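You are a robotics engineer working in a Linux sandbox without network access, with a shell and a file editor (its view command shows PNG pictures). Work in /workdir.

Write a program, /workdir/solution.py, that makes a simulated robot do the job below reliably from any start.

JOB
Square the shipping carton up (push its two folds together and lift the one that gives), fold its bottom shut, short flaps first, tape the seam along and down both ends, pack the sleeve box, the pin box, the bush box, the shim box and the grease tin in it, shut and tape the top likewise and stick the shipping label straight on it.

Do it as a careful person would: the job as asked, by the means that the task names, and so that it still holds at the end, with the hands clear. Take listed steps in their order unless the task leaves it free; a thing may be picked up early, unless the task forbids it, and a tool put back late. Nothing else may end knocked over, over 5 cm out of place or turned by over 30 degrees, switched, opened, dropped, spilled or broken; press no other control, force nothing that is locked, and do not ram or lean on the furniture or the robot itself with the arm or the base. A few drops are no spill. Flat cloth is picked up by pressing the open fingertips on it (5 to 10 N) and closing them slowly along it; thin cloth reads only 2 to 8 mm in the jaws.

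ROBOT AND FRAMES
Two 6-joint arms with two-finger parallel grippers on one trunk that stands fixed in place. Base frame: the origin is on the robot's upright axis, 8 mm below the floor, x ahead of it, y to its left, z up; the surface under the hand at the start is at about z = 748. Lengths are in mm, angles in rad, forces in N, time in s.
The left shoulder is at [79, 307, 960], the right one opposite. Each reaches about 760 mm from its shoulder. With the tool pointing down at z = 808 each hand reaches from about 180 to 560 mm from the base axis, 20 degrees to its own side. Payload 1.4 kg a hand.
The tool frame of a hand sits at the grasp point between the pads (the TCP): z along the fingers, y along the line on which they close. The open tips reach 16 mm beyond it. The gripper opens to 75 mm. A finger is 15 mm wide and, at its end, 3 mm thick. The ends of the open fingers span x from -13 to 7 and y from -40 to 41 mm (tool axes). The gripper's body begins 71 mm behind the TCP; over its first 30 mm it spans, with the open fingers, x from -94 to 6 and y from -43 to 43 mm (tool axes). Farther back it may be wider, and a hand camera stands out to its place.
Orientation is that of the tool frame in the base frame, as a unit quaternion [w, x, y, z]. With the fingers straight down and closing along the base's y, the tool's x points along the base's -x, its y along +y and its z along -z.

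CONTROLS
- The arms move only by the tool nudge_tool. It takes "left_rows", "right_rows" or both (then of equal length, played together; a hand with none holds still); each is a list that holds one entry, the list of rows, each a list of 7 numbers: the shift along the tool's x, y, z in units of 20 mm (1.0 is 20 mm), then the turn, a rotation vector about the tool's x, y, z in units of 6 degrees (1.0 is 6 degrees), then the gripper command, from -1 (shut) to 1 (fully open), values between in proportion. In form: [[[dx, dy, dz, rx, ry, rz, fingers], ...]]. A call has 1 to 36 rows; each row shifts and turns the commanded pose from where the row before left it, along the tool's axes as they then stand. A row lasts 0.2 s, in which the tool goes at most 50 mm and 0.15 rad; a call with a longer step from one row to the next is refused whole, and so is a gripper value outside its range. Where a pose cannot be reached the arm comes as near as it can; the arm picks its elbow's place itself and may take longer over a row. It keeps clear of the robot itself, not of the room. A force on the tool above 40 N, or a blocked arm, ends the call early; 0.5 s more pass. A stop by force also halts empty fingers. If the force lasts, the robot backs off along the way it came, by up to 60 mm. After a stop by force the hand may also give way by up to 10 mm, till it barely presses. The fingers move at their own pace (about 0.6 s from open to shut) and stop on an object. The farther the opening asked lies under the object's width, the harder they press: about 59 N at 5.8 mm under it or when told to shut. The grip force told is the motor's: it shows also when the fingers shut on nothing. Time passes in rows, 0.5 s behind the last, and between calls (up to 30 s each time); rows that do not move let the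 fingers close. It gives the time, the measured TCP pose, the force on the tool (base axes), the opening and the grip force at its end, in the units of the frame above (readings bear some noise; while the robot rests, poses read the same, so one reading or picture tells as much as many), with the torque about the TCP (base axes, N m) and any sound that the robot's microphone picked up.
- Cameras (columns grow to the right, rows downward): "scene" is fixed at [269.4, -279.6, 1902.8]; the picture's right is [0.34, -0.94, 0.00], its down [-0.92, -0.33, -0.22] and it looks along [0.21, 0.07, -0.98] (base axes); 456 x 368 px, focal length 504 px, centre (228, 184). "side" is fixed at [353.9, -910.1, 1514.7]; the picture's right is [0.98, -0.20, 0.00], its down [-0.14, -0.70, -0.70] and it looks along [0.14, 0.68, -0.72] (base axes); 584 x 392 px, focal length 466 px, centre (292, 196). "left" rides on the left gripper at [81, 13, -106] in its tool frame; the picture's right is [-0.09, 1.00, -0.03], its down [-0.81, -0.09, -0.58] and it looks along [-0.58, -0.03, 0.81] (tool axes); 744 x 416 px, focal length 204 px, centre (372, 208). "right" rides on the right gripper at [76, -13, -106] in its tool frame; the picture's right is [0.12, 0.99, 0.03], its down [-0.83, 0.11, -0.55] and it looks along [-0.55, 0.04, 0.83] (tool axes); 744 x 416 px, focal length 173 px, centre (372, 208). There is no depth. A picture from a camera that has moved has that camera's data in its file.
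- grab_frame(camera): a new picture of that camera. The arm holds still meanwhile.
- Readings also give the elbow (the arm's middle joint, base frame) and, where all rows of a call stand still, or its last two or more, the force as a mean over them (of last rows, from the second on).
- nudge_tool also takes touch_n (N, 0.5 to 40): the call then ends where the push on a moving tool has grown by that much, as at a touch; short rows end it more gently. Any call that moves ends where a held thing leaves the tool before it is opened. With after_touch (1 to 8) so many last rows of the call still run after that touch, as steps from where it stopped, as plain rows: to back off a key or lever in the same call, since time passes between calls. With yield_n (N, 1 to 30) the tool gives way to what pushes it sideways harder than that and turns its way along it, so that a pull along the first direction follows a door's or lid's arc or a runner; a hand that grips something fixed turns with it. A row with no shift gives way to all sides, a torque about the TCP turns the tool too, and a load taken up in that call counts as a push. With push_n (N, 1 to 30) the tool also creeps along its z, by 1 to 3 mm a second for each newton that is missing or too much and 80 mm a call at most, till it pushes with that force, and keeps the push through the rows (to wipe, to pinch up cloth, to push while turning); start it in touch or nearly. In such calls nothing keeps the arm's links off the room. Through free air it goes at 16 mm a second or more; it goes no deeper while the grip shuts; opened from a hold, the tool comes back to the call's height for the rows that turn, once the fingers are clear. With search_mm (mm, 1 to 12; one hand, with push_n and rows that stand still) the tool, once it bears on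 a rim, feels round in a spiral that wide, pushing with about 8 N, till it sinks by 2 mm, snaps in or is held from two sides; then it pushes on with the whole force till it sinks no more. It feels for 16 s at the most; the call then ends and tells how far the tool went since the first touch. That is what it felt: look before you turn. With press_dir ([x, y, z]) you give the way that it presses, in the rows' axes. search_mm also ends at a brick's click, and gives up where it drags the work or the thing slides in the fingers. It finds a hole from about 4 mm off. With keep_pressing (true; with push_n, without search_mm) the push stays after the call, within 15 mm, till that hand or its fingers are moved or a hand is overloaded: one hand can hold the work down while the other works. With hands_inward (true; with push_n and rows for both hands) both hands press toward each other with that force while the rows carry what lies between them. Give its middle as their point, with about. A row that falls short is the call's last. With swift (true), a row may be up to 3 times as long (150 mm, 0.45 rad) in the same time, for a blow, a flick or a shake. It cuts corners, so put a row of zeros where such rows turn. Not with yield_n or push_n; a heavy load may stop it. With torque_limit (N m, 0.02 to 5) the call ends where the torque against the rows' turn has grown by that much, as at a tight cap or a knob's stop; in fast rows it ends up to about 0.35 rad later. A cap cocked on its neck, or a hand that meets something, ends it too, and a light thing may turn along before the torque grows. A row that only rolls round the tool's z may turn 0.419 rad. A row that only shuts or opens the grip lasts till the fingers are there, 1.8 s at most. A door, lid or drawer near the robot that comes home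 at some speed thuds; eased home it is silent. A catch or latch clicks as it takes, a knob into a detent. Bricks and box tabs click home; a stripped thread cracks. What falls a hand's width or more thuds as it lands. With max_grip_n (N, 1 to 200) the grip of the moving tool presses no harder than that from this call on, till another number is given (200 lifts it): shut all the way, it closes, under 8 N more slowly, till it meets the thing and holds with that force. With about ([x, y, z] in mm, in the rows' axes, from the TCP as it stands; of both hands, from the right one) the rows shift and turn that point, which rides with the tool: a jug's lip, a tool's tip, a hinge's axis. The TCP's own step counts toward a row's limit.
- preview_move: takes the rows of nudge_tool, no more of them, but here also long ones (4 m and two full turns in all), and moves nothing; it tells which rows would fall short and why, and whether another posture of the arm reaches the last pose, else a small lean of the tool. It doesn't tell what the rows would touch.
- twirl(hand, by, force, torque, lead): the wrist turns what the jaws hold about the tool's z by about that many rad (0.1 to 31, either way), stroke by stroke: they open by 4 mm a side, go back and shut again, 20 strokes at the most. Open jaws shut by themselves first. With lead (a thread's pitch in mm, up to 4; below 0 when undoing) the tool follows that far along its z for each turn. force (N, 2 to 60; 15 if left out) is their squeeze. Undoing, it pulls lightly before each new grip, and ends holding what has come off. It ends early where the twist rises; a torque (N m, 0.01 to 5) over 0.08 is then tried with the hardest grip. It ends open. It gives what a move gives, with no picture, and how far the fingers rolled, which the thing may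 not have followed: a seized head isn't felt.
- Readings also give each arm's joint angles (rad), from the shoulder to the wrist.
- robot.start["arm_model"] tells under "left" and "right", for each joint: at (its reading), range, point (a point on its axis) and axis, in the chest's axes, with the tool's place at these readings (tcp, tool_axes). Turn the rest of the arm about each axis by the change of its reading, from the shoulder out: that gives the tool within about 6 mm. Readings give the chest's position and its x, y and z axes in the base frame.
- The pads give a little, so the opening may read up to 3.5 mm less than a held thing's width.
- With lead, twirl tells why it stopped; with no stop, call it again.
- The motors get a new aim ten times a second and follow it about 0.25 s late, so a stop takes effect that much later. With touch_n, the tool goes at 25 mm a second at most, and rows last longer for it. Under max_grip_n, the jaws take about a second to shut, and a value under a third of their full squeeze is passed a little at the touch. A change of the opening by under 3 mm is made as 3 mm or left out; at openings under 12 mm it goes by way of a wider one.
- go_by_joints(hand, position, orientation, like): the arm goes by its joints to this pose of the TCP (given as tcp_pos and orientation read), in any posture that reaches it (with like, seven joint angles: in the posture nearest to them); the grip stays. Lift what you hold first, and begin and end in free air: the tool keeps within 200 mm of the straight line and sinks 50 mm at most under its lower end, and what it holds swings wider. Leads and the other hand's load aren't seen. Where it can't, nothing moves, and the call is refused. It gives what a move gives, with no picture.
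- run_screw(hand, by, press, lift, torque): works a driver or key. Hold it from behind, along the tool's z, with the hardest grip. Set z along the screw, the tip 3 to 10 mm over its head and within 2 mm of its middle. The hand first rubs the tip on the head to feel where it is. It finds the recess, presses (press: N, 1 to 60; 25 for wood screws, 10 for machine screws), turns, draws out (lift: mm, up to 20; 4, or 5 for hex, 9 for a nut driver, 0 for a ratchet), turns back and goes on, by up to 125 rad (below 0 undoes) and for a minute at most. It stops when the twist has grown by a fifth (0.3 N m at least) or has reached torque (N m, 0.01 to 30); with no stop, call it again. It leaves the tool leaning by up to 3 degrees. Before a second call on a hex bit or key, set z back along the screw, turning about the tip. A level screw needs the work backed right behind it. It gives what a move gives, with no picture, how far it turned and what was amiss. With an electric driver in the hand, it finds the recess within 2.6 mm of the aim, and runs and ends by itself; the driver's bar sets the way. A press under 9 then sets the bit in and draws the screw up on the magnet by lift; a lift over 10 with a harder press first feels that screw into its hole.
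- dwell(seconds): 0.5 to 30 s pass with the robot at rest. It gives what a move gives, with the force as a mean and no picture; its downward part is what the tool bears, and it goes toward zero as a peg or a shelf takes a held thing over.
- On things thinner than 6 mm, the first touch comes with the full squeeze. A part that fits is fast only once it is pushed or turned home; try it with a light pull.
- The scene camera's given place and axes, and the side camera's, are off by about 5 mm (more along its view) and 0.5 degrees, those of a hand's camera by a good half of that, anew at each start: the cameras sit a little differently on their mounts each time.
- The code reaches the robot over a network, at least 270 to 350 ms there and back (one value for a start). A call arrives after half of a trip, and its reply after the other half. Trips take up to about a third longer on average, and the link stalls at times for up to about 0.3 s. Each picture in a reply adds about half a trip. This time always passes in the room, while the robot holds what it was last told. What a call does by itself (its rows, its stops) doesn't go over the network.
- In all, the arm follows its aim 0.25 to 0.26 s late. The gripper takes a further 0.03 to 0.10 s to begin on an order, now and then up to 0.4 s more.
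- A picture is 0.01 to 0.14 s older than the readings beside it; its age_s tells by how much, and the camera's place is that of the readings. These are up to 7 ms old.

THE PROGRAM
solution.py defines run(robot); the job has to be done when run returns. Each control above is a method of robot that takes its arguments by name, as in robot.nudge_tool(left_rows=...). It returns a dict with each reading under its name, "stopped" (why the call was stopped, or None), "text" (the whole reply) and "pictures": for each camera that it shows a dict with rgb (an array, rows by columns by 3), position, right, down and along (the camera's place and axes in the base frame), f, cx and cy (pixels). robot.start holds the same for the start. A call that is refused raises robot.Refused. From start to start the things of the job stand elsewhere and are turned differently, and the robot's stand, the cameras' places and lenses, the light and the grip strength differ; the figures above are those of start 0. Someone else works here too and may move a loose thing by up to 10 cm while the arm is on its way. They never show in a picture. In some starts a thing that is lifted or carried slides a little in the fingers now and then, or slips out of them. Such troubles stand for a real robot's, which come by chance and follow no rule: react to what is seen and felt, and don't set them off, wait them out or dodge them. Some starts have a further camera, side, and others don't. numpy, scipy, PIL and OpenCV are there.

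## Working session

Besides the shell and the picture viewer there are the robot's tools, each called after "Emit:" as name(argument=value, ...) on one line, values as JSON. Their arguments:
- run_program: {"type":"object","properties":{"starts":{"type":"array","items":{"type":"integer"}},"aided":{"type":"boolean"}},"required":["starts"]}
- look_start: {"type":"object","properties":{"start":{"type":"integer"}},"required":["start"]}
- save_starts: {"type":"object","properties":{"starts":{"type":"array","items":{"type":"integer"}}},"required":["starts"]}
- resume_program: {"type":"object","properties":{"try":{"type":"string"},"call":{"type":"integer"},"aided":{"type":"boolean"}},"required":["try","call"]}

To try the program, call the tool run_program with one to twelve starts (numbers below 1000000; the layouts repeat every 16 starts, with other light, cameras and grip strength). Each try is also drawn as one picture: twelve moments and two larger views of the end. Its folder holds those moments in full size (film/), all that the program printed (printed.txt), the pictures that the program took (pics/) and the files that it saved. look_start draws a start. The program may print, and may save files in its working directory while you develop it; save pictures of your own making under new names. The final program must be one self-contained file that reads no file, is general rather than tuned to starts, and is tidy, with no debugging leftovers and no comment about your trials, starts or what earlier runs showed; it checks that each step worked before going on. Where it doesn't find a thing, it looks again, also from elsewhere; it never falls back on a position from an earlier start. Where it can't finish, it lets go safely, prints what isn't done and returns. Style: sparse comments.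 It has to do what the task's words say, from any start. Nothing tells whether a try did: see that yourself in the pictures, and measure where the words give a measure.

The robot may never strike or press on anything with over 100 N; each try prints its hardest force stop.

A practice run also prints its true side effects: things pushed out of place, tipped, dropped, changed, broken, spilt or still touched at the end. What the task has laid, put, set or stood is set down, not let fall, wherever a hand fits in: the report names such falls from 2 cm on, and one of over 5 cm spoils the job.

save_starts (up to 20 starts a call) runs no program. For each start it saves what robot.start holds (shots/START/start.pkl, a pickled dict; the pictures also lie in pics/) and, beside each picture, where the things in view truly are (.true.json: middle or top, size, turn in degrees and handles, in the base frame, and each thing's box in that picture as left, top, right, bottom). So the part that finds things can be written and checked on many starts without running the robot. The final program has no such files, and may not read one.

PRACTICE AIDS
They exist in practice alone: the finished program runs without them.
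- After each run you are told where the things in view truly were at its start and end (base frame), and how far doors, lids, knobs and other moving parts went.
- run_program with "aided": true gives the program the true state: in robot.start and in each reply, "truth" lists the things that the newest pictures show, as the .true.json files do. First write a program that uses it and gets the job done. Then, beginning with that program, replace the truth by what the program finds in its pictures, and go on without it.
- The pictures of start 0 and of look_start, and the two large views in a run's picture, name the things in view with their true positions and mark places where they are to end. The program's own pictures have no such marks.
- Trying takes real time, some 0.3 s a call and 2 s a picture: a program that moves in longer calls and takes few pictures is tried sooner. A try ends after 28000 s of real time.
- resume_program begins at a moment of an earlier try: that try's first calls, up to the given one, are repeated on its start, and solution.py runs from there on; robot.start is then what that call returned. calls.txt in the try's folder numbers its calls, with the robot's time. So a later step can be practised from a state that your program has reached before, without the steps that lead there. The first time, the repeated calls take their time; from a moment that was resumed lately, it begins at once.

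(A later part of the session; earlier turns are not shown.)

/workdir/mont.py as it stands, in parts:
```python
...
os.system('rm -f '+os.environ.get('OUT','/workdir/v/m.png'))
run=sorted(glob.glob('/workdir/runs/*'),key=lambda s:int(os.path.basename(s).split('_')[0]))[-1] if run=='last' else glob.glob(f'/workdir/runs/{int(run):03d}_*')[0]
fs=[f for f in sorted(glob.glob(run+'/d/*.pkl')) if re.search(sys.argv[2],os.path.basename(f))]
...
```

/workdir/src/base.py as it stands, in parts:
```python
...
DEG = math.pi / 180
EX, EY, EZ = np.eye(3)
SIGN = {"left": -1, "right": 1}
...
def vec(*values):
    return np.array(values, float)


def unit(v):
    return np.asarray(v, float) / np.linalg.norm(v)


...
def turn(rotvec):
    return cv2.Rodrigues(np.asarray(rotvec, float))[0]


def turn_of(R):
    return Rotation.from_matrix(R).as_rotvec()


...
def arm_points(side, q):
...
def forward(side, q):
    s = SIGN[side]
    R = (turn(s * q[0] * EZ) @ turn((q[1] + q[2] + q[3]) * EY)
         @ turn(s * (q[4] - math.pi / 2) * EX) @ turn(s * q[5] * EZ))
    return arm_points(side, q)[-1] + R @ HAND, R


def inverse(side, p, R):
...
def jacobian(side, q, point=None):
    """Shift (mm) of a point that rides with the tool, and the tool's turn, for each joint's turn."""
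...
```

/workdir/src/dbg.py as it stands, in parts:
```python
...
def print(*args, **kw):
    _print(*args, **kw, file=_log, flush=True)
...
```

Emit:
run_program(starts=[7,8,4], aided=true)

```text
start 7: the program ran to its end; ended at 332 s after 202 calls; force stops 0; side effects: none; picture: runs/015_start7/film.png
truly, at the start (base frame, mm): shipping carton middle [420.0, -171.0, 732.0], turned -89.0 degrees; sleeve box middle [406.0, 61.0, 744.0], turned -161.0 degrees; shipping carton inside top [378.0, -172.0, 809.0], turned -89.0 degrees; pin box middle [397.0, 159.0, 744.0], turned -80.0 degrees; bush box middle [484.0, 234.0, 746.0], turned 162.0 degrees; shim box middle [304.0, 177.0, 743.0], turned -47.0 degrees; grease tin middle [305.0, 94.0, 746.0], turned 114.0 degrees; shipping label middle [575.0, 121.0, 806.0], turned -85.0 degrees; shipping carton left bottom flap middle [337.0, -137.0, 739.0], turned to 0.0 degrees (shut 90.0, open 0.0); shipping carton left wall middle [419.0, -136.0, 739.0], turned to 2.0 degrees (shut 90.0, open 0.0); shipping carton front bottom flap middle [333.0, -173.0, 732.0], turned to 0.0 degrees (shut 90.0, open 0.0); shipping carton left top flap middle [502.0, -135.0, 739.0], turned to 0.0 degrees (shut 90.0, open 0.0); shipping carton front top flap middle [506.0, -170.0, 732.0], turned to 0.0 degrees (shut 90.0, open 0.0); shipping carton back bottom flap middle [335.0, -322.0, 741.0], turned to 0.0 degrees (shut 90.0, open 0.0); shipping carton back wall middle [422.0, -321.0, 741.0], turned to 178.0 degrees (shut 90.0, open 0.0); label feeder middle [601.0, 123.0, 768.0], turned -85.0 degrees
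truly, at the end (base frame, mm): shipping carton middle [462.0, -198.0, 732.0], turned -101.0 degrees; sleeve box middle [405.0, 65.0, 744.0], turned -158.0 degrees; shipping carton inside top [420.0, -190.0, 809.0], turned -101.0 degrees; pin box middle [397.0, 159.0, 744.0], turned -80.0 degrees; bush box middle [484.0, 234.0, 746.0], turned 162.0 degrees; shim box middle [304.0, 177.0, 743.0], turned -47.0 degrees; grease tin middle [305.0, 94.0, 746.0], turned 114.0 degrees; shipping label middle [575.0, 121.0, 806.0], turned -85.0 degrees; shipping carton front bottom flap middle [377.0, -181.0, 732.0], turned to 0.0 degrees (shut 90.0, open 0.0); shipping carton left bottom flap middle [388.0, -147.0, 739.0], turned to 0.4 degrees (shut 90.0, open 0.0); shipping carton left wall middle [469.0, -164.0, 739.0], turned to 2.0 degrees (shut 90.0, open 0.0); shipping carton back bottom flap middle [348.0, -328.0, 741.0], turned to 0.0 degrees (shut 90.0, open 0.0); shipping carton back wall middle [432.0, -345.0, 741.0], turned to 178.0 degrees (shut 90.0, open 0.0); shipping carton left top flap middle [549.0, -180.0, 739.0], turned to 0.0 degrees (shut 90.0, open 0.0); shipping carton front top flap middle [546.0, -215.0, 732.0], turned to 0.0 degrees (shut 90.0, open 0.0); shipping carton back top flap middle [517.0, -362.0, 741.0], turned to 0.0 degrees (shut 90.0, open 0.0)
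truly, parts that move: shipping carton left bottom flap turns from 90 (shut) to 0 (open) degrees: 0 at the start, 0 to 0.4 on the way, 0.4 at the end; shipping carton left wall turns from 90 (shut) to 0 (open) degrees: 2 at the start, 2 to 2 on the way, 2 at the end; shipping carton front bottom flap turns from 90 (shut) to 0 (open) degrees: 0 at the start, 0 to 0 on the way, 0 at the end; shipping carton left top flap turns from 90 (shut) to 0 (open) degrees: 0 at the start, 0 to 0 on the way, 0 at the end; shipping carton front top flap turns from 90 (shut) to 0 (open) degrees: 0 at the start, 0 to 0 on the way, 0 at the end; shipping carton back bottom flap turns from 90 (shut) to 0 (open) degrees: 0 at the start, 0 to 0 on the way, 0 at the end; shipping carton back wall turns from 90 (shut) to 0 (open) degrees: 178 at the start, 178 to 178 on the way, 178 at the end; shipping carton back top flap turns from 90 (shut) to 0 (open) degrees: 0 at the start, 0 to 0 on the way, 0 at the end

start 8: the program ran to its end; ended at 327 s after 203 calls; force stops 1, the hardest at 40 N; side effects: none; picture: runs/015_start8/film.png
truly, at the start (base frame, mm): sleeve box middle [582.0, 61.0, 757.0], turned 64.0 degrees; shipping carton inside top [488.0, -92.0, 822.0], turned -105.0 degrees; pin box middle [452.0, 152.0, 757.0], turned 93.0 degrees; bush box middle [462.0, 59.0, 759.0], turned -179.0 degrees; shim box middle [529.0, 276.0, 756.0], turned 32.0 degrees; grease tin middle [654.0, 263.0, 759.0], turned 18.0 degrees; shipping label middle [732.0, 102.0, 819.0], turned -60.0 degrees; shipping carton back bottom flap middle [406.0, -226.0, 754.0], turned to 0.0 degrees (shut 90.0, open 0.0); shipping carton front bottom flap middle [445.0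, -81.0, 745.0], turned to 0.0 degrees (shut 90.0, open 0.0); shipping carton left bottom flap middle [458.0, -48.0, 752.0], turned to 0.0 degrees (shut 90.0, open 0.0); shipping carton right bottom flap middle [401.0, -261.0, 748.0], turned to -0.0 degrees (shut 90.0, open 0.0); shipping carton back wall middle [490.0, -248.0, 754.0], turned to 178.0 degrees (shut 90.0, open 0.0); shipping carton left wall middle [538.0, -69.0, 752.0], turned to 2.0 degrees (shut 90.0, open 0.0); shipping carton right wall middle [480.0, -282.0, 748.0], turned to 2.0 degrees (shut 90.0, open 0.0); shipping carton back top flap middle [573.0, -271.0, 754.0], turned to 0.0 degrees (shut 90.0, open 0.0); shipping carton front top flap middle [612.0, -126.0, 745.0], turned to 0.0 degrees (shut 90.0, open 0.0)
truly, at the end (base frame, mm): sleeve box middle [595.0, 75.0, 757.0], turned 57.0 degrees; shipping carton inside top [550.0, -74.0, 822.0], turned -123.0 degrees; pin box middle [452.0, 152.0, 757.0], turned 93.0 degrees; bush box middle [463.0, 60.0, 759.0], turned -178.0 degrees; shim box middle [529.0, 276.0, 756.0], turned 32.0 degrees; grease tin middle [654.0, 263.0, 759.0], turned 18.0 degrees; shipping label middle [732.0, 102.0, 819.0], turned -60.0 degrees; shipping carton right bottom flap middle [415.0, -206.0, 748.0], turned to -0.1 degrees (shut 90.0, open 0.0); shipping carton back bottom flap middle [431.0, -175.0, 754.0], turned to 0.5 degrees (shut 90.0, open 0.0); shipping carton right wall middle [483.0, -252.0, 748.0], turned to 2.0 degrees (shut 90.0, open 0.0); shipping carton back wall middle [503.0, -222.0, 754.0], turned to 178.0 degrees (shut 90.0, open 0.0); shipping carton front bottom flap middle [513.0, -50.0, 745.0], turned to 0.0 degrees (shut 90.0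, open 0.0); shipping carton left bottom flap middle [535.0, -22.0, 752.0], turned to 0.0 degrees (shut 90.0, open 0.0); shipping carton right top flap middle [553.0, -297.0, 748.0], turned to -0.0 degrees (shut 90.0, open 0.0); shipping carton back top flap middle [575.0, -269.0, 754.0], turned to 0.0 degrees (shut 90.0, open 0.0); shipping carton left wall middle [604.0, -67.0, 752.0], turned to 2.0 degrees (shut 90.0, open 0.0)
truly, parts that move: shipping carton back bottom flap turns from 90 (shut) to 0 (open) degrees: 0 at the start, 0 to 0.5 on the way, 0.5 at the end; shipping carton front bottom flap turns from 90 (shut) to 0 (open) degrees: 0 at the start, 0 to 0 on the way, 0 at the end; shipping carton left bottom flap turns from 90 (shut) to 0 (open) degrees: 0 at the start, 0 to 0 on the way, 0 at the end; shipping carton right bottom flap turns from 90 (shut) to 0 (open) degrees: -0 at the start, -0.1 to -0 on the way, -0.1 at the end; shipping carton back wall turns from 90 (shut) to 0 (open) degrees: 178 at the start, 178 to 178 on the way, 178 at the end; shipping carton left wall turns from 90 (shut) to 0 (open) degrees: 2 at the start, 2 to 2 on the way, 2 at the end; shipping carton right wall turns from 90 (shut) to 0 (open) degrees: 2 at the start, 2 to 2 on the way, 2 at the end; shipping carton back top flap turns from 90 (shut) to 0 (open) degrees: 0 at the start, 0 to 0 on the way, 0 at the end

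start 4: the program ran to its end; ended at 335 s after 204 calls; force stops 0; side effects: none; picture: runs/015_start4/film.png
truly, at the start (base frame, mm): shipping carton middle [514.0, -278.0, 736.0], turned -103.0 degrees; sleeve box middle [499.0, -81.0, 749.0], turned -20.0 degrees; shipping carton inside top [473.0, -268.0, 812.0], turned -103.0 degrees; pin box middle [578.0, 187.0, 749.0], turned 3.0 degrees; bush box middle [423.0, 118.0, 751.0], turned -154.0 degrees; shim box middle [528.0, 56.0, 748.0], turned 34.0 degrees; grease tin middle [566.0, -31.0, 749.0], turned 101.0 degrees; shipping label middle [689.0, 29.0, 809.0], turned -90.0 degrees; shipping carton left bottom flap middle [442.0, -225.0, 742.0], turned to 0.0 degrees (shut 90.0, open 0.0); shipping carton front bottom flap middle [430.0, -258.0, 736.0], turned to 0.0 degrees (shut 90.0, open 0.0); shipping carton left wall middle [523.0, -244.0, 742.0], turned to 2.0 degrees (shut 90.0, open 0.0); shipping carton back bottom flap middle [396.0, -404.0, 745.0], turned to 0.0 degrees (shut 90.0, open 0.0); shipping carton back wall middle [480.0, -424.0, 745.0], turned to 178.0 degrees (shut 90.0, open 0.0); shipping carton left top flap middle [603.0, -263.0, 742.0], turned to 0.0 degrees (shut 90.0, open 0.0); shipping carton front top flap middle [598.0, -298.0, 736.0], turned to 0.0 degrees (shut 90.0, open 0.0); shipping carton back top flap middle [564.0, -444.0, 745.0], turned to 0.0 degrees (shut 90.0, open 0.0)
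truly, at the end (base frame, mm): shipping carton middle [514.0, -278.0, 736.0], turned -103.0 degrees; sleeve box middle [499.0, -81.0, 749.0], turned -20.0 degrees; shipping carton inside top [473.0, -268.0, 812.0], turned -103.0 degrees; pin box middle [578.0, 187.0, 749.0], turned 3.0 degrees; bush box middle [423.0, 118.0, 751.0], turned -154.0 degrees; shim box middle [528.0, 56.0, 748.0], turned 34.0 degrees; grease tin middle [566.0, -31.0, 749.0], turned 101.0 degrees; shipping label middle [689.0, 29.0, 809.0], turned -90.0 degrees; shipping carton right bottom flap middle [391.0, -439.0, 738.0], turned to -0.0 degrees (shut 90.0, open 0.0); shipping carton back bottom flap middle [396.0, -404.0, 745.0], turned to 0.0 degrees (shut 90.0, open 0.0); shipping carton right wall middle [472.0, -458.0, 738.0], turned to 2.0 degrees (shut 90.0, open 0.0); shipping carton back wall middle [480.0, -424.0, 745.0], turned to 178.0 degrees (shut 90.0, open 0.0); shipping carton back top flap middle [564.0, -444.0, 745.0], turned to 0.0 degrees (shut 90.0, open 0.0); shipping carton front bottom flap middle [430.0, -258.0, 736.0], turned to 0.0 degrees (shut 90.0, open 0.0); shipping carton left bottom flap middle [442.0, -225.0, 742.0], turned to 0.0 degrees (shut 90.0, open 0.0); red tape gun middle [582.0, -605.0, 763.0], turned -5.0 degrees
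truly, parts that move: shipping carton left bottom flap turns from 90 (shut) to 0 (open) degrees: 0 at the start, 0 to 0 on the way, 0 at the end; shipping carton front bottom flap turns from 90 (shut) to 0 (open) degrees: 0 at the start, 0 to 0 on the way, 0 at the end; shipping carton left wall turns from 90 (shut) to 0 (open) degrees: 2 at the start, 2 to 2 on the way, 2 at the end; shipping carton back bottom flap turns from 90 (shut) to 0 (open) degrees: 0 at the start, 0 to 0 on the way, 0 at the end; shipping carton back wall turns from 90 (shut) to 0 (open) degrees: 178 at the start, 178 to 178 on the way, 178 at the end; shipping carton left top flap turns from 90 (shut) to 0 (open) degrees: 0 at the start, 0 to 0 on the way, 0 at the end; shipping carton front top flap turns from 90 (shut) to 0 (open) degrees: 0 at the start, 0 to 0 on the way, 0 at the end; shipping carton back top flap turns from 90 (shut) to 0 (open) degrees: 0 at the start, 0 to 0 on the way, 0 at the end
```

```bash
cd /workdir && sed -i "s#glob.glob(f'/workdir/runs/{int(run):03d}_\*')\[0\]#glob.glob('/workdir/runs/%03d_*%s'%(int(run.split(':')[0]),'start'+run.split(':')[1] if ':' in run else ''))[0]#" mont.py && ./mont.py 15:4 '00[1-2]|03[01]' 2 1
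```

```text
/workdir/runs/015_start4 4
```

View /workdir/v/m.png

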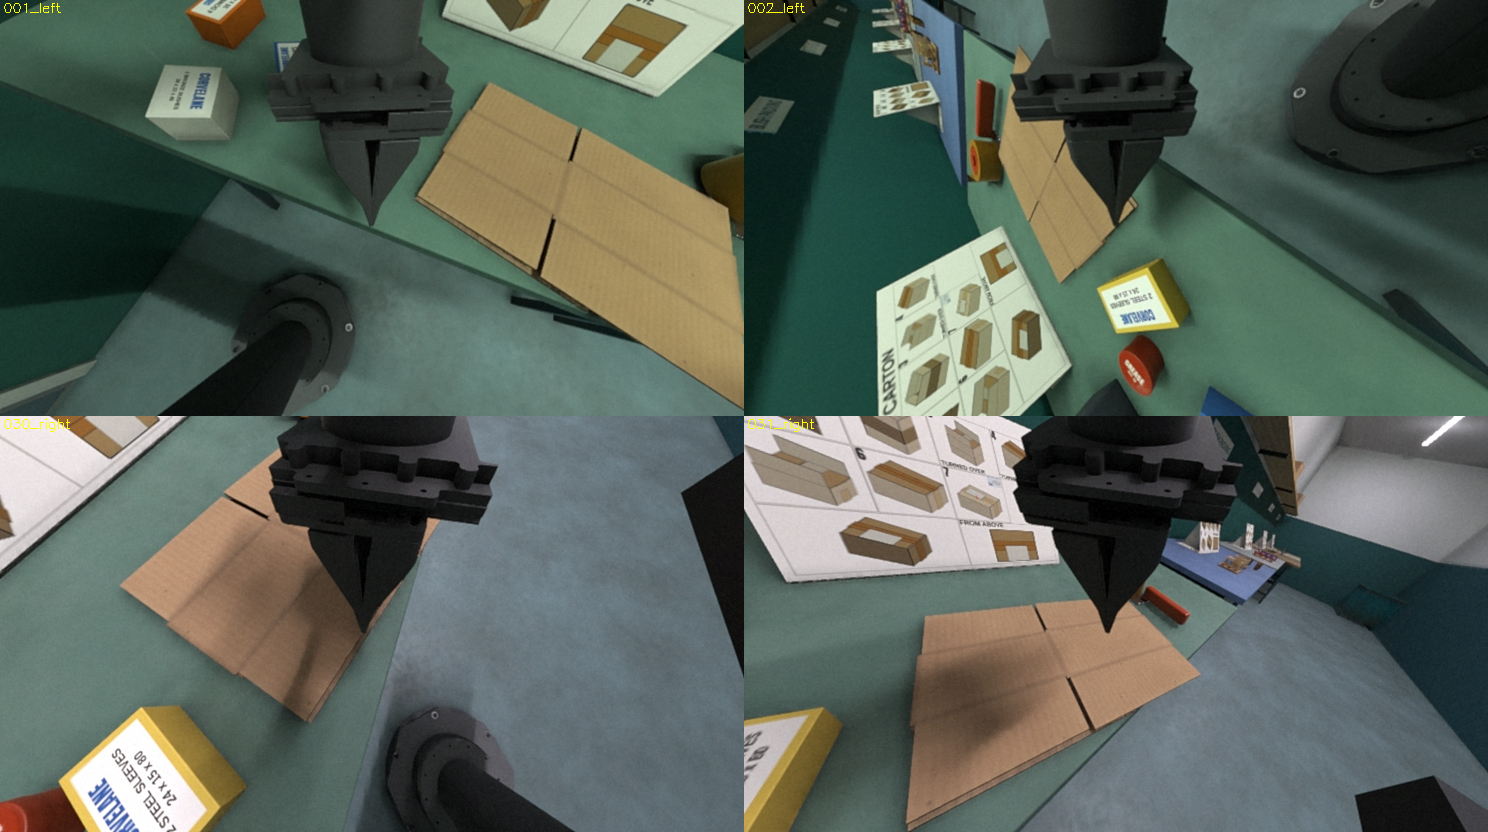

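```bash
cd /workdir && mkdir -p tools && cat > tools/fit0.py <<'EOF'
exec(open('/workdir/src/base.py').read())
import glob,pickle,sys
np.set_printoptions(precision=2,suppress=True,linewidth=200)
CORNERS=np.array([[i,j,k] for i in (0,1) for j in (0,1) for k in (0,1)],float)
def block(o,a,b,c): return o+CORNERS@np.array([a,b,c])
T=3.7
def panels(theta,flaps=None,L=76.4):
    d=vec(math.cos(theta),0,math.sin(theta))
    A=vec(-110,0,T);B=vec(110,0,T);C=B+150*d;D=A+150*d
    out=[]
    for i,(p,q,h) in enumerate(((A,B,48.1),(B,C,44.1),(C,D,48.1),(D,A,44.1))):
        e=unit(q-p);n=np.cross(EY,e)
        out.append(block(p-h*EY,q-p,2*h*EY,T*n))
        for j,s in enumerate((-1,1)):
            ang=0 if flaps is None else flaps[j][i]
            w=math.cos(ang)*s*EY-math.sin(ang)*n;m=math.sin(ang)*s*EY+math.cos(ang)*n
            out.append(block(p+3*e+s*h*EY+T/2*n-T/2*m,q-p-6*e,L*w,T*m))
    return np.array(out)
def proj(pts,pos,R,k):
    d=(pts-pos)@R
    return d[...,:2]/np.maximum(d[...,2:],5)*k['f']+(k['cx']-0.5,k['cy']-0.5)
def silhouette(blocks,pos,R,k,step=5):
    px=proj(blocks,pos,R,k);P=[];N=[];hulls=[]
    for b,p in zip(blocks,px):
        h=cv2.convexHull(p.astype(np.float32),returnPoints=False)[:,0]
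        e=np.roll(p[h],-1,0)-p[h];ln=np.linalg.norm(e,axis=1);n=np.c_[e[:,1],-e[:,0]]/ln[:,None]
        hulls.append((n,(n*p[h]).sum(1)))
        for i,j,l,nn in zip(h,np.roll(h,-1),ln,n):
            m=min(int(l/step),60)
            if m: 
                t=(np.arange(m)[:,None]+.5)/m;P.append(b[i]+t*(b[j]-b[i]));N.append(np.tile(nn,(m,1)))
    P=np.vstack(P);N=np.vstack(N);q=proj(P,pos,R,k)+0.05*N
    keep=np.ones(len(P),bool)
    for n,d in hulls: keep&=(q@n.T-d).max(1)>0
    H,W=k['rgb'].shape[:2]
    keep&=(q[:,0]>3)&(q[:,0]<W-4)&(q[:,1]>3)&(q[:,1]<H-4)
    return P[keep],N[keep]
def pnp(k,blocks,show=None):
    im=cv2.GaussianBlur(k['rgb'].astype(np.float32),(0,0),0.7)
    wb=np.median(im[370:410,350:400].reshape(-1,3),0);wb=im[370:410,350:400].mean((0,1));im=im*wb.mean()/wb
    sig=im[...,0]-im[...,1]
    chroma=sig/(im.sum(2)+30)
    pos=vec(*k['position']);R=np.array([k['right'],k['down'],k['along']]).T
    U,_,V=np.linalg.svd(R);R=U@V;pos0,R0=pos,R
    for reach in (30,20,12,6,4,3,3):
        P,N=silhouette(blocks,pos,R,k);q=proj(P,pos,R,k)
        s=np.arange(-reach-3,reach+3.1,.5)
        g=(q[:,None]+s[None,:,None]*N[:,None]).astype(np.float32)
        a=cv2.remap(sig,g[...,0],g[...,1],cv2.INTER_LINEAR,borderMode=cv2.BORDER_REPLICATE);c=cv2.remap(chroma,g[...,0],g[...,1],cv2.INTER_LINEAR,borderMode=cv2.BORDER_REPLICATE)
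        gr=(a[:,4:-8]-a[:,8:-4]);ok=(c[:,:-12]>.025)&(c[:,12:]<-.012)
        i=(gr*ok).argmax(1);r=np.arange(len(P));good=ok[r,i]&(i>0)&(i<gr.shape[1]-1)
        i=np.clip(i,1,gr.shape[1]-2);y0,y1,y2=gr[r,i-1],gr[r,i],gr[r,i+1];good&=(y1>=y0)&(y1>=y2)
        off=s[i+6]+.25*(y0-y2)/np.minimum(y0-2*y1+y2,-1e-3)
        P,N,t=P[good],N[good],(q+off[:,None]*N)[good]
        if len(P)<20: return None
        f=lambda x:((proj(P,pos+x[:3],turn(x[3:]/200)@R,k)-t)*N).sum(1)
        sol=least_squares(f,np.zeros(6),loss='cauchy',f_scale=max(reach/6,.5))
        pos,R=pos+sol.x[:3],turn(sol.x[3:]/200)@R
    cov=np.linalg.inv(sol.jac.T@sol.jac+1e-6*np.eye(6))
    if show is not None:
        o=cv2.resize(k['rgb'][:,:,::-1],None,fx=2,fy=2)
        for x in proj(silhouette(blocks,pos,R,k)[0],pos,R,k): cv2.circle(o,tuple(np.round(x*2+.5).astype(int)),1,(255,0,0),-1)
        cv2.imwrite(show,o)
    return pos0,R0,pos,R,len(P),np.median(np.abs(sol.fun)),np.sqrt(np.diag(cov))
def frame_of(tr):
    ref={'':(0,0,0),'back bottom flap':(150,-86.3,8.9),'back top flap':(150,86.3,8.9),'back wall':(150,0,8.9),'front bottom flap':(0,-86.3,0),'front top flap':(0,86.3,0),'left bottom flap':(-35.1,-82.4,6.3),'left top flap':(-35.1,82.4,6.3),'left wall':(-35.1,0,6.3),'right bottom flap':(185,-82.4,2.6),'right top flap':(185,82.4,2.6),'right wall':(185,0,2.6)}
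    a=[];b=[]
    for t in tr:
        if 'shipping carton' in t['name'] and t['name'][16:] in ref: a.append(ref[t['name'][16:]]);b.append(t['centre'])
    a=np.array(a)+(0,0,T/2);b=np.array(b);x=(a-a.mean(0))[:,:2]@(1,1j);y=(b-b.mean(0))[:,:2]@(1,1j)
    R=turn(np.angle((y*x.conj()).sum())*EZ)
    return b.mean(0)-R@a.mean(0),R
if __name__=='__main__':
    out={}
    for st in (4,7,8):
        for fn in sorted(glob.glob(f'/workdir/runs/015_start{st}/d/*.pkl')):
            r=pickle.load(open(fn,'rb'));s,k=next(iter(r['pictures'].items()))
            o,R=frame_of(r['truth']);res=pnp(k,o+panels(2*DEG)@R.T,'/workdir/v/m.png' if st==4 and '031' in fn else None)
            if res is None: continue
            p0,R0,p,R,n,e,sd=res;tp,tR=r['pose'][s]
            q=np.delete(r['last'][s+'_joint angles'],2)
            tp2=p+R@R0.T@(tp-p0)
            out.setdefault((st,s),[]).append(dict(q=q,qa=inverse(s,*r['aim'][s]),p0=p0,R0=R0,p=p,R=R,sd=sd,e=e,n=n,tp=tp,tR=tR))
            if st==4: print(s[0],n,round(e,2),round(sd.max(),1),'q',q,'dtcp',np.round(tp2-tp,1),'rot',np.round(turn_of(R@R0.T)/DEG,1))
    pickle.dump(out,open('/workdir/v/cal.pkl','wb'))
EOF
time python3 tools/fit0.py
```

```text
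l 124 0.15 5.1 q [0.74 1.26 0.65 1.23 1.18 1.15] dtcp [-4.3 14.9 35. ] rot [6.  7.3 0.8]
l 65 0.11 3.0 q [ 1.22  1.11  1.3   0.14  2.49 -1.22] dtcp [  7.4  15.8 -12.3] rot [ 2.7 -0.9  1.7]
l 52 0.11 3.5 q [ 0.91  1.17  0.96  0.35  1.62 -1.65] dtcp [  6.4  18.8 -18.5] rot [4.  2.1 2.6]
l 74 0.13 15.2 q [0.95 1.12 0.71 1.1  1.27 1.24] dtcp [  6.2  12.8 -11.6] rot [5.  0.2 2.2]
l 60 0.11 8.3 q [ 0.77  0.97  1.58 -0.39  0.79  1.18] dtcp [  6.    2.  -17.8] rot [3.9 3.1 1.7]
l 76 0.17 4.3 q [0.84 1.18 0.59 0.93 1.02 0.69] dtcp [  4.5  10.6 -16.7] rot [4.7 1.5 2.7]
l 59 0.1 10.7 q [ 1.18  1.07  1.34 -0.27  2.36 -1.19] dtcp [  7.8  11.2 -26. ] rot [ 2.4 -1.   2.1]
l 54 0.09 10.1 q [ 0.87  1.25  0.73  0.04  1.82 -1.65] dtcp [ 16.8   8.5 -24.7] rot [3.8 4.8 2.2]
l 117 0.08 4.2 q [0.88 1.04 1.09 0.07 1.21 1.53] dtcp [  6.2   2.9 -21.8] rot [3.8 2.3 2.3]
l 78 0.13 15.3 q [0.95 1.02 1.33 0.21 1.27 1.58] dtcp [  9.1  22.1 -15.7] rot [4.1 1.6 1.4]
l 94 0.1 3.1 q [0.94 0.81 1.26 0.41 1.46 1.06] dtcp [  3.2   6.9 -18.6] rot [3.9 1.  2.3]
l 146 0.11 15.2 q [0.79 1.04 0.97 1.16 1.27 1.27] dtcp [  7.5   5.9 -17.4] rot [ 4.3 -1.   1.5]
l 62 0.16 31.0 q [0.79 1.01 1.46 0.   1.   1.2 ] dtcp [  3.8  -2.5 -18.1] rot [4.5 1.9 2.1]
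l 99 0.08 3.2 q [0.65 1.03 1.18 0.26 0.99 1.17] dtcp [  3.4   3.3 -15.8] rot [3.7 2.8 2.1]
r 158 0.17 2.6 q [-0.38  0.36  1.53  1.27  0.89 -0.15] dtcp [2.8 1.  1.2] rot [ 2.1  2.8 -1.6]
r 86 0.21 2.9 q [-0.59  0.37  2.36  0.4   0.84 -0.12] dtcp [5.1 5.  1.8] rot [ 2.8  2.6 -1.2]
r 125 0.11 3.7 q [-0.01  0.54  2.    0.6   1.36  1.4 ] dtcp [ 0.2 -4.8  1.6] rot [ 0.5  2.9 -2.1]
r 146 0.15 2.4 q [0.16 0.36 1.73 1.   2.01 1.06] dtcp [-1.4 -4.9 -0.4] rot [ 0.5  1.3 -2.1]
r 74 0.27 7.3 q [ 0.39  0.06  2.71  0.    2.27 -0.08] dtcp [-9.3 19.5 12. ] rot [ 0.3  3.4 -3.1]
r 92 0.13 8.5 q [ 0.22 -0.04  2.96 -0.67  2.15 -1.29] dtcp [  4.9  -0.9 -12.1] rot [ 1.5  1.4 -0.1]
r 168 0.19 2.5 q [-0.42  0.61  1.8   0.83  1.4  -1.67] dtcp [4.3 6.4 0.2] rot [ 1.7  2.3 -2. ]
r 89 0.18 3.1 q [0.08 0.42 2.16 0.59 1.56 0.64] dtcp [ 0.9 -3.4  0. ] rot [ 0.3  2.  -2.5]
r 167 0.1 2.4 q [-0.37  0.66  1.7   0.69  0.85  0.92] dtcp [ 3.1 -1.1 -0.2] rot [ 2.6  3.4 -1.6]
r 139 0.15 1.9 q [-0.74  0.05  2.57 -0.37  0.8  -1.81] dtcp [  5.3   8.8 -12.3] rot [ 4.6  1.7 -0.4]
r 78 0.1 3.0 q [0.45 0.39 2.07 0.36 1.75 1.3 ] dtcp [ 0.2 -8.8 -5.7] rot [-0.5  2.1 -2. ]
r 112 0.12 3.0 q [-0.61  0.25  1.85  1.03  0.88  0.  ] dtcp [ 3.7  2.3 -0.9] rot [ 3.   2.4 -1.8]
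r 100 0.17 5.6 q [0.41 0.85 1.49 1.41 2.26 0.46] dtcp [ 6.1 -4.3  3.5] rot [-0.8  0.2 -1.8]
r 99 0.12 6.3 q [ 0.07  0.46  1.58  1.15  2.14 -0.36] dtcp [ 4.   1.3 -0.7] rot [ 0.4  1.6 -1.9]
r 105 0.18 4.8 q [-0.54  0.32  1.8   0.58  1.22 -1.67] dtcp [ 3.   8.2 -7.9] rot [ 3.5  2.5 -1.4]
r 96 0.11 3.2 q [-0.63  0.2   2.09  0.68  1.17 -0.81] dtcp [ 3.2  7.8 -2.8] rot [ 3.3  1.9 -1.6]
r 61 0.12 22.4 q [0.09 0.32 2.01 0.85 1.26 1.37] dtcp [ 1.7 -7.5  7.6] rot [ 0.4  3.7 -2.1]
r 134 0.09 2.0 q [-0.23 -0.01  2.22  0.41  1.7  -0.43] dtcp [ 1.   4.3 -6.6] rot [ 2.6  1.8 -1.3]
r 88 0.1 4.3 q [0.44 0.54 1.67 0.87 1.63 1.02] dtcp [-0.  -7.7 -0.5] rot [-0.8  2.  -1.9]
r 82 0.11 36.6 q [-0.2   0.38  1.69  0.93  1.96 -1.12] dtcp [15.5  2.7  3.8] rot [ 2.4  5.2 -1.9]
r 93 0.14 3.0 q [0.8  0.47 1.94 0.82 2.28 0.61] dtcp [ 4.2 -8.3 -0.3] rot [-0.8  0.6 -1.8]
r 117 0.11 2.5 q [ 0.76  0.06  2.56  0.31  2.38 -0.96] dtcp [ 4.1 -6.4 -5.9] rot [-0.3  1.1 -1. ]
r 105 0.13 3.9 q [-0.41  0.02  2.66 -0.01  1.15  0.64] dtcp [ 0.5  3.4 -4. ] rot [ 2.8  2.2 -1.5]
r 87 0.12 6.1 q [ 0.42  0.44  2.    0.84  2.37 -0.41] dtcp [ 3.7 -5.7 -1.1] rot [ 0.3  0.5 -1.6]
real	0m6.786s
user	0m6.539s
sys	0m0.371s
```

```bash
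cd /workdir && sed -i 's/np.median(np.abs(sol.fun)),np.sqrt(np.diag(cov))/np.median(np.abs(sol.fun)),cov/; s/if st==4: print/if 0: print/' tools/fit0.py && python3 tools/fit0.py && cat > tools/fit1.py <<'EOF'
exec(open('/workdir/src/base.py').read())
import pickle
np.set_printoptions(precision=1,suppress=True,linewidth=200)
D=pickle.load(open('/workdir/v/cal.pkl','rb'))
def grav(s,q):
    sh,el,wr,ha=arm_points(s,q);p,R=forward(s,q);t=np.zeros(6)
    for m,pt,n in ((1.24,(sh+el)/2,2),(.85,(el+wr)/2,3),(.46,wr+.9*(ha-wr),4),(.35,ha,5),(.7,p+R@vec(-35,0,-95),6)):
        t[:n]+=-9.81*m*jacobian(s,q,pt)[2,:n]/1000
    return t
for key,d in D.items():
    s=key[1]
    for r in d:
        r['t']=grav(s,r['q']);r['W']=np.linalg.cholesky(np.linalg.inv(r['sd']*.3**2+np.eye(6)*.7**2)).T
        r['f']=forward(s,r['q'])
def pred(s,r,x,sh):
    dq=x[:6]/1000+sh[:6]/1000*r['t']+sh[6:12]/1000*np.tanh(r['t']/.05)+sh[12:18]/1000*np.clip((r['qa']-r['q'])/.005,-1,1)
    p,R=forward(s,r['q']+dq);p0,R0=r['f']
    cp=p+R@(R0.T@(r['p0']-p0)+x[6:9]);cR=R@turn(x[9:12]/1000)@R0.T@r['R0']
    return np.r_[cp-r['p'],200*turn_of(cR@r['R'].T)]
for key,d in D.items():
    s=key[1]
    sig=np.r_[[30]*6,[3]*3,[5]*3,[1e-3,5,5,30,30,1e-3],[1e-3,1e-3,1e-3,10,10,10],[5]*6]
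    f=lambda x:np.concatenate([r['W']@pred(s,r,x,x[12:]) for r in d]+[x/sig])
    sol=least_squares(f,np.zeros(30),loss='soft_l1');x=sol.x
    print(key,len(d),'off',x[:6],'cam',x[6:12],'\n   c',x[13:17],'lash',x[21:24],'dir',x[24:],'res',np.median(np.abs(sol.fun)).round(2), np.median(np.abs([pred(s,r,x,x[12:]) for r in d]),0))
print(np.array([r['t'] for r in d])[:6])
EOF
python3 tools/fit1.py
```

```text
(4, 'left') 14 off [-10.1  21.3 -43.6  67.6  32.9  17.1] cam [ 2.1 -2.8  1.1 -7.2  1.2  0.4] 
   c [ 1.  -0.4  2.4 14.7] lash [-5.4  3.2  2.9] dir [-2.9 -4.  10.3  1.7 -0.1  0.7] res 1.04 [1.6 1.7 2.1 0.9 1.7 1. ]
(4, 'right') 24 off [ -2.3  33.5 -43.1  54.5 -14.2  33.3] cam [-4.6 -2.3  4.2  0.4 -5.6  1.3] 
   c [ -1.8   2.9  -0.8 -29.6] lash [2. 4. 3.] dir [-4.9 -1.5  4.1  1.3 -0.  -0.2] res 0.96 [1.  2.  1.5 0.5 1.2 0.5]
(7, 'left') 23 off [  29.5   25.2   63.4 -127.9   27.7   -3.9] cam [ -2.1  -1.3   9.4  16.6 -17.4   0.4] 
   c [ -6.    9.8 -13.2 -48.9] lash [16.3  0.6 20.7] dir [-9.7 -0.3  1.8  6.2 -4.1 -3.3] res 3.53 [ 7.4  8.4 22.6  3.  24.6  3.3]
(7, 'right') 24 off [  1.8 -34.4  56.6 -71.4   5.2  -1.1] cam [ 2.8 -0.2 -7.2 -0.8 -2.9  0. ] 
   c [  1.9  -1.6   6.2 -11.7] lash [4.2 1.3 8.1] dir [-0.6  0.6  0.6  1.1  0.3 -1.9] res 0.76 [2.1 1.7 1.1 0.6 0.4 0.5]
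(8, 'left') 20 off [ 22.1 -25.9  23.3 -42.7  37.1 -72.8] cam [  5.8  -3.4  -4.1   5.9 -11.8   1.7] 
   c [  1.9  -0.5  -0.4 -12.8] lash [ 6.9  2.6 14.8] dir [-3.2 -1.3  0.2  1.8 -1.2 -5.6] res 0.97 [1.3 2.1 1.1 0.9 0.7 1. ]
(8, 'right') 24 off [ 10.9 -50.4  60.4 -60.   26.9  12.6] cam [ 3.3  1.5 -6.8 -7.   1.2 -0.2] 
   c [ 2.  -1.7 11.1  3.1] lash [0.3 0.4 7.3] dir [ 4.5 -1.7 -1.8 -0.7  0.8  0.1] res 0.77 [1.2 1.9 1.  0.6 0.5 0.7]
[[ 0.   8.5  4.4 -0.3  0.1  0. ]
 [ 0.   7.2  3.7 -0.1  0.  -0. ]
 [ 0.   7.3  4.  -0.4 -0.3  0. ]
 [ 0.   5.4  3.8  0.   0.3 -0. ]
 [ 0.   3.6  3.9  0.3  0.4 -0.1]
 [ 0.   8.2  4.2 -0.3 -0.2  0. ]]
```

```bash
cd /workdir
cat > tools/fr.py <<'EOF'
exec(open('/workdir/tools/fit1.py').read().split('for key,d')[0])
for st in (4,8):
    data=pickle.load(open(f'/workdir/runs/014_start{st}/fric.pkl','rb'))
    for s in SIGN:
        qa=np.array([d[s][0] for d in data]);q=np.array([d[s][2] for d in data]);q1=np.array([d[s][1] for d in data])
        t=np.array([grav(s,x) for x in q])[1:];dq=np.diff(q,axis=0);lag=(qa-q)[1:]*1000
        for j in range(6):
            m=np.abs(dq[:,j])>.004;sg=np.sign(dq[m,j]);big=np.abs(dq[m,j])>.1
            X=np.c_[sg,np.ones(m.sum()),sg*big]
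            if j in(1,2,3,4): X=np.c_[X,t[m,j]-t[m,j].mean(),sg*(abs(t[m,j])-abs(t[m,j]).mean())]
            c=np.linalg.lstsq(X,lag[m,j],rcond=None)[0]
            print(st,s[0],j+1,m.sum(),c,'sd',np.std(lag[m,j]-X@c).round(1),'late',np.mean((q-q1)[1:][m,j]*sg*1000).round(1),'t',t[:,j].mean().round(1))
print(np.c_[dq[:30]*1000,lag[:30]].round().astype(int))
EOF
python3 tools/fr.py
```

```text
4 l 1 50 [ 3.7  0.2 -1.2] sd 3.3 late 0.2 t 0.0
4 l 2 49 [12.4 -0.9  1.2 -0.7  1.7] sd 4.1 late 0.6 t 4.9
4 l 3 43 [12.1 -1.5  1.8  0.3  3.4] sd 5.0 late 1.3 t 5.0
4 l 4 44 [10.7 -2.6  0.9 -4.6  4.4] sd 6.6 late 7.6 t 0.7
4 l 5 43 [11.6 -0.9 -0.9 -5.3 25. ] sd 2.9 late 6.2 t 0.1
4 l 6 44 [ 9.1  0.1 -0.2] sd 3.1 late 7.5 t -0.0
4 r 1 51 [ 4.2 -1.2  0.9] sd 3.0 late 0.5 t 0.0
4 r 2 38 [14.  -2.9  2.1 -0.6  2.8] sd 4.1 late 0.2 t 4.7
4 r 3 43 [13.4 -0.2  0.7 -2.   3. ] sd 6.4 late 0.9 t 5.3
4 r 4 45 [ 8.7 -2.5  1.  -5.8  6.6] sd 5.5 late 5.8 t 0.7
4 r 5 48 [ 8.3  0.   2.6 -9.9 20.8] sd 2.6 late 5.6 t -0.0
4 r 6 43 [11.1 -2.2  0.5] sd 3.5 late 8.9 t 0.0
8 l 1 47 [ 6.4 -1.  -1.6] sd 3.3 late 0.6 t 0.0
8 l 2 44 [9.4 0.8 0.9 0.1 1.8] sd 5.0 late 0.3 t 4.9
8 l 3 44 [12.  -3.7  1.  -0.9  1.8] sd 4.0 late 1.0 t 5.0
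8 l 4 42 [ 9.4  0.9  4.4 -2.3  2.5] sd 6.4 late 7.9 t 0.7
8 l 5 41 [10.1 -1.1 -0.1 -7.3 21.3] sd 3.7 late 6.6 t 0.1
8 l 6 42 [ 7.4 -0.6  0.9] sd 3.9 late 7.5 t -0.0
8 r 1 45 [ 5.3  1.3 -0.3] sd 3.9 late 0.3 t 0.0
8 r 2 39 [14.1  1.5 -0.6 -0.7  1.9] sd 3.8 late 1.0 t 4.7
8 r 3 41 [12.1 -4.8  0.5 -2.2 -0.4] sd 4.3 late 1.0 t 5.3
8 r 4 40 [14.6  0.1  0.3 -0.7  8. ] sd 3.5 late 6.2 t 0.7
8 r 5 44 [10.5  0.5  0.3  2.  26.7] sd 3.0 late 6.6 t -0.0
8 r 6 46 [10.6 -0.3  0.2] sd 3.5 late 8.1 t 0.0
[[  -34   -20    13   -17    64    25    -4   -17     2   -17    14    13]
 [   23   -21     1     0    15    13     4   -13    -5    14     8    10]
 [ -506  -778   605   180  -773 -1041    -6    -9    11    24   -11   -10]
 [   25   -54    43     7   -68   -17    13    -8    13    16    -5    -9]
 [    3     0    -2     5     1   -10    14     3   -10    15    12    -3]
 [   -9  1400 -1576   896   -40  1886    -5    20   -17    12   -12    15]
 [   31     7     1    -3    27   -88     8    26   -22     2    14   -10]
 [    0    14    -1     3    -1   -25     7    22    -3     5     2    -7]
 [  182 -1225  1292  -431   121  -292    20     5    -1   -14    17     0]
 [  -47    20   -21   -22     1    11     5    14   -22   -17    -2    16]
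 [    3    -2   -20     2     0     6     3    -1   -19     3    -3     9]
 [  651   220    -8  -332   837 -1080     5    12   -19   -16    10   -14]
 [   43    -3   -34    -1    30     8     7     2   -16    -4    14    11]
 [    0    -1   -26     2    -1    -1     6     6   -15     6     6    -6]
 [-1144   -80    11   210 -1267   133    -3    -9     6    18   -10     7]
 [  -77    34     9    28   -49    89    -7    13     5    18   -15    10]
 [   10    -1     0     5   -10     3    11     0     1    21   -14     3]
 [ 1066   695  -896   707   901  -294     3    16   -10     6    10   -16]
 [   20    -3   -96    14    13   -76     3    -2   -15    13    10   -11]
 [  -19     3    -2    -2     5    -9    -2    23   -22    -8    15    -7]
 [ -436   -93   110   104   -92  1816    -1   -17     7     8    -5    14]
 [    1    10   -20   -12     5   -96    -4    18   -18   -11     7   -13]
 [    3     9     0    -8     3   -15     2    22   -25    -7    11   -12]
 [  -56  -275   697  -728   103  -808    -3   -19    12   -11    13    -9]
 [  -37     0    -1    40     2     2    -2   -12    -1    21    11     6]
 [    0   -19     0     0    18     0    -3   -14    -2    -5    14     5]
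 [    1   -10  -236   448  -578   819    -3   -13   -18    10   -14    10]
 [    4   -53     2   -41   -29     7     6   -15    10   -14   -10    13]
 [  -13     1    -1     2    -3     9    -6    -3    17    -3   -12    16]
 [  279   287  -261  -180   642  -633     6    16   -14   -15    10   -10]]
```

```bash
cd /workdir && cat start0/pics/000_left.json; echo; python3 - <<'EOF'
exec(open('/workdir/tools/fit0.py').read().split("if __name__")[0])
import json
np.set_printoptions(precision=2,suppress=True,linewidth=250)
def lc(c): return np.log(c[[0,2]]/c[1])
for i in range(0,16,2):
    st=pickle.load(open(f'shots/{i}/start.pkl','rb'))
    tr=list({t['name']:t for f in glob.glob(f'shots/{i}/pics/*.true.json') for t in json.load(open(f))['things']}.values())
    o,R=frame_of(tr)
    for cam in('scene','left','right'):
        k=st['pictures'][cam];im=k['rgb'].astype(np.float32);pos=vec(*k['position']);Rc=np.array([k['right'],k['down'],k['along']]).T
        def col(P):
            q=np.round(proj(P,pos,Rc,k)).astype(int);m=(q[:,0]>=0)&(q[:,1]>=0)&(q[:,0]<im.shape[1])&(q[:,1]<im.shape[0]);c=cv2.blur(im,(3,3))[q[m,1],q[m,0]];c=c[c.sum(1)>200]
            return np.median(c,0) if len(c) else np.ones(3)
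        g=np.random.rand(2000,3)
        c=col(o+(g*(350,230,0)+(-100,-115,10))@R.T);t=col(o+(g*(330,230,0)+(-450,-115,0))@R.T)
        w=im[370:410,350:400].mean((0,1))
        print(i,cam[0],'cart',c.round(),lc(c),'tab',t.round(),lc(t),'c-t',lc(c)-lc(t), *(['hand',w.round(),lc(c)-lc(w),lc(t)-lc(w)] if cam!='scene' else []))
EOF
```

```text
{"position": [215.7, 419.2, 1067.2], "right": [0.0769, 0.9964, 0.0345], "down": [0.8168, -0.0829, 0.571], "along": [0.5718, -0.0157, -0.8202], "f": 203.7, "cx": 372.0, "cy": 208.0, "age_s": 0.041}
0 s cart [154. 120.  69.] [ 0.25 -0.55] tab [ 86. 113.  74.] [-0.28 -0.42] c-t [ 0.52 -0.13]
0 l cart [182. 161. 107.] [ 0.12 -0.41] tab [101. 122.  88.] [-0.19 -0.33] c-t [ 0.31 -0.08] hand [48. 47. 43.] [ 0.11 -0.32] [-0.2  -0.24]
0 r cart [161. 136.  86.] [ 0.17 -0.46] tab [ 94. 132.  96.] [-0.34 -0.32] c-t [ 0.51 -0.14] hand [33. 35. 34.] [ 0.23 -0.42] [-0.28 -0.28]
2 s cart [157. 130.  98.] [ 0.18 -0.28] tab [ 98. 121. 100.] [-0.21 -0.2 ] c-t [ 0.4  -0.08]
2 l cart [167. 145. 106.] [ 0.14 -0.31] tab [101. 128. 105.] [-0.24 -0.2 ] c-t [ 0.38 -0.11] hand [61. 60. 62.] [ 0.13 -0.35] [-0.25 -0.24]
2 r cart [157. 144.  99.] [ 0.09 -0.37] tab [ 86. 122.  95.] [-0.35 -0.25] c-t [ 0.44 -0.12] hand [36. 40. 41.] [ 0.21 -0.38] [-0.23 -0.25]
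4 s cart [201. 166. 112.] [ 0.19 -0.39] tab [ 93. 119. 100.] [-0.25 -0.17] c-t [ 0.44 -0.22]
4 l cart [167. 145.  97.] [ 0.14 -0.39] tab [ 79. 110.  90.] [-0.33 -0.2 ] c-t [ 0.47 -0.19] hand [34. 39. 36.] [ 0.27 -0.31] [-0.21 -0.12]
4 r cart [170. 134. 106.] [ 0.24 -0.23] tab [81. 99. 92.] [-0.19 -0.07] c-t [ 0.43 -0.16] hand [35. 34. 36.] [ 0.22 -0.27] [-0.21 -0.11]
6 s cart [111.  90.  62.] [ 0.21 -0.36] tab [95. 89. 78.] [ 0.07 -0.13] c-t [ 0.15 -0.23]
6 l cart [155. 132.  91.] [ 0.16 -0.38] tab [ 79. 101.  84.] [-0.24 -0.18] c-t [ 0.4 -0.2] hand [30. 32. 30.] [ 0.24 -0.31] [-0.16 -0.12]
6 r cart [185. 144.  83.] [ 0.25 -0.55] tab [ 94. 106.  83.] [-0.12 -0.24] c-t [ 0.37 -0.3 ] hand [32. 31. 28.] [ 0.24 -0.46] [-0.14 -0.16]
8 s cart [197. 159. 106.] [ 0.22 -0.41] tab [105. 123.  87.] [-0.15 -0.34] c-t [ 0.37 -0.07]
8 l cart [208. 165. 114.] [ 0.23 -0.37] tab [114. 132. 101.] [-0.15 -0.27] c-t [ 0.37 -0.1 ] hand [45. 45. 42.] [ 0.22 -0.31] [-0.15 -0.2 ]
8 r cart [200. 161. 112.] [ 0.22 -0.36] tab [100. 121.  93.] [-0.19 -0.26] c-t [ 0.41 -0.09] hand [27. 27. 26.] [ 0.23 -0.3 ] [-0.19 -0.2 ]
10 s cart [134. 116.  76.] [ 0.15 -0.42] tab [67. 90. 68.] [-0.3  -0.27] c-t [ 0.45 -0.14]
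10 l cart [134. 100.  76.] [ 0.29 -0.28] tab [71. 82. 66.] [-0.15 -0.22] c-t [ 0.44 -0.06] hand [28. 26. 27.] [ 0.25 -0.29] [-0.19 -0.23]
10 r cart [127. 106.  80.] [ 0.18 -0.29] tab [67. 88. 67.] [-0.28 -0.27] c-t [ 0.46 -0.03] hand [23. 38. 36.] [ 0.69 -0.25] [ 0.23 -0.22]
12 s cart [143. 119.  88.] [ 0.19 -0.3 ] tab [71. 93. 73.] [-0.28 -0.25] c-t [ 0.47 -0.05]
12 l cart [186. 149. 109.] [ 0.22 -0.31] tab [ 85. 103.  82.] [-0.2  -0.23] c-t [ 0.42 -0.08] hand [45. 44. 43.] [ 0.21 -0.28] [-0.21 -0.19]
12 r cart [176. 130.  92.] [ 0.3  -0.35] tab [76. 94. 74.] [-0.21 -0.24] c-t [ 0.51 -0.11] hand [36. 34. 34.] [ 0.24 -0.35] [-0.27 -0.24]
14 s cart [138. 124.  90.] [ 0.11 -0.31] tab [ 79. 117.  91.] [-0.39 -0.25] c-t [ 0.5  -0.07]
14 l cart [157. 147. 114.] [ 0.07 -0.25] tab [ 97. 111. 100.] [-0.14 -0.11] c-t [ 0.2  -0.15] hand [27. 32. 33.] [ 0.24 -0.27] [ 0.04 -0.12]
14 r cart [132. 110.  82.] [ 0.18 -0.3 ] tab [ 92. 115.  91.] [-0.22 -0.23] c-t [ 0.4  -0.07] hand [33. 35. 36.] [ 0.24 -0.33] [-0.16 -0.26]<stdin>:16: RuntimeWarning: Mean of empty slice.
numpy/_core/_methods.py:136: RuntimeWarning: invalid value encountered in divide
  ret = um.true_divide(
```

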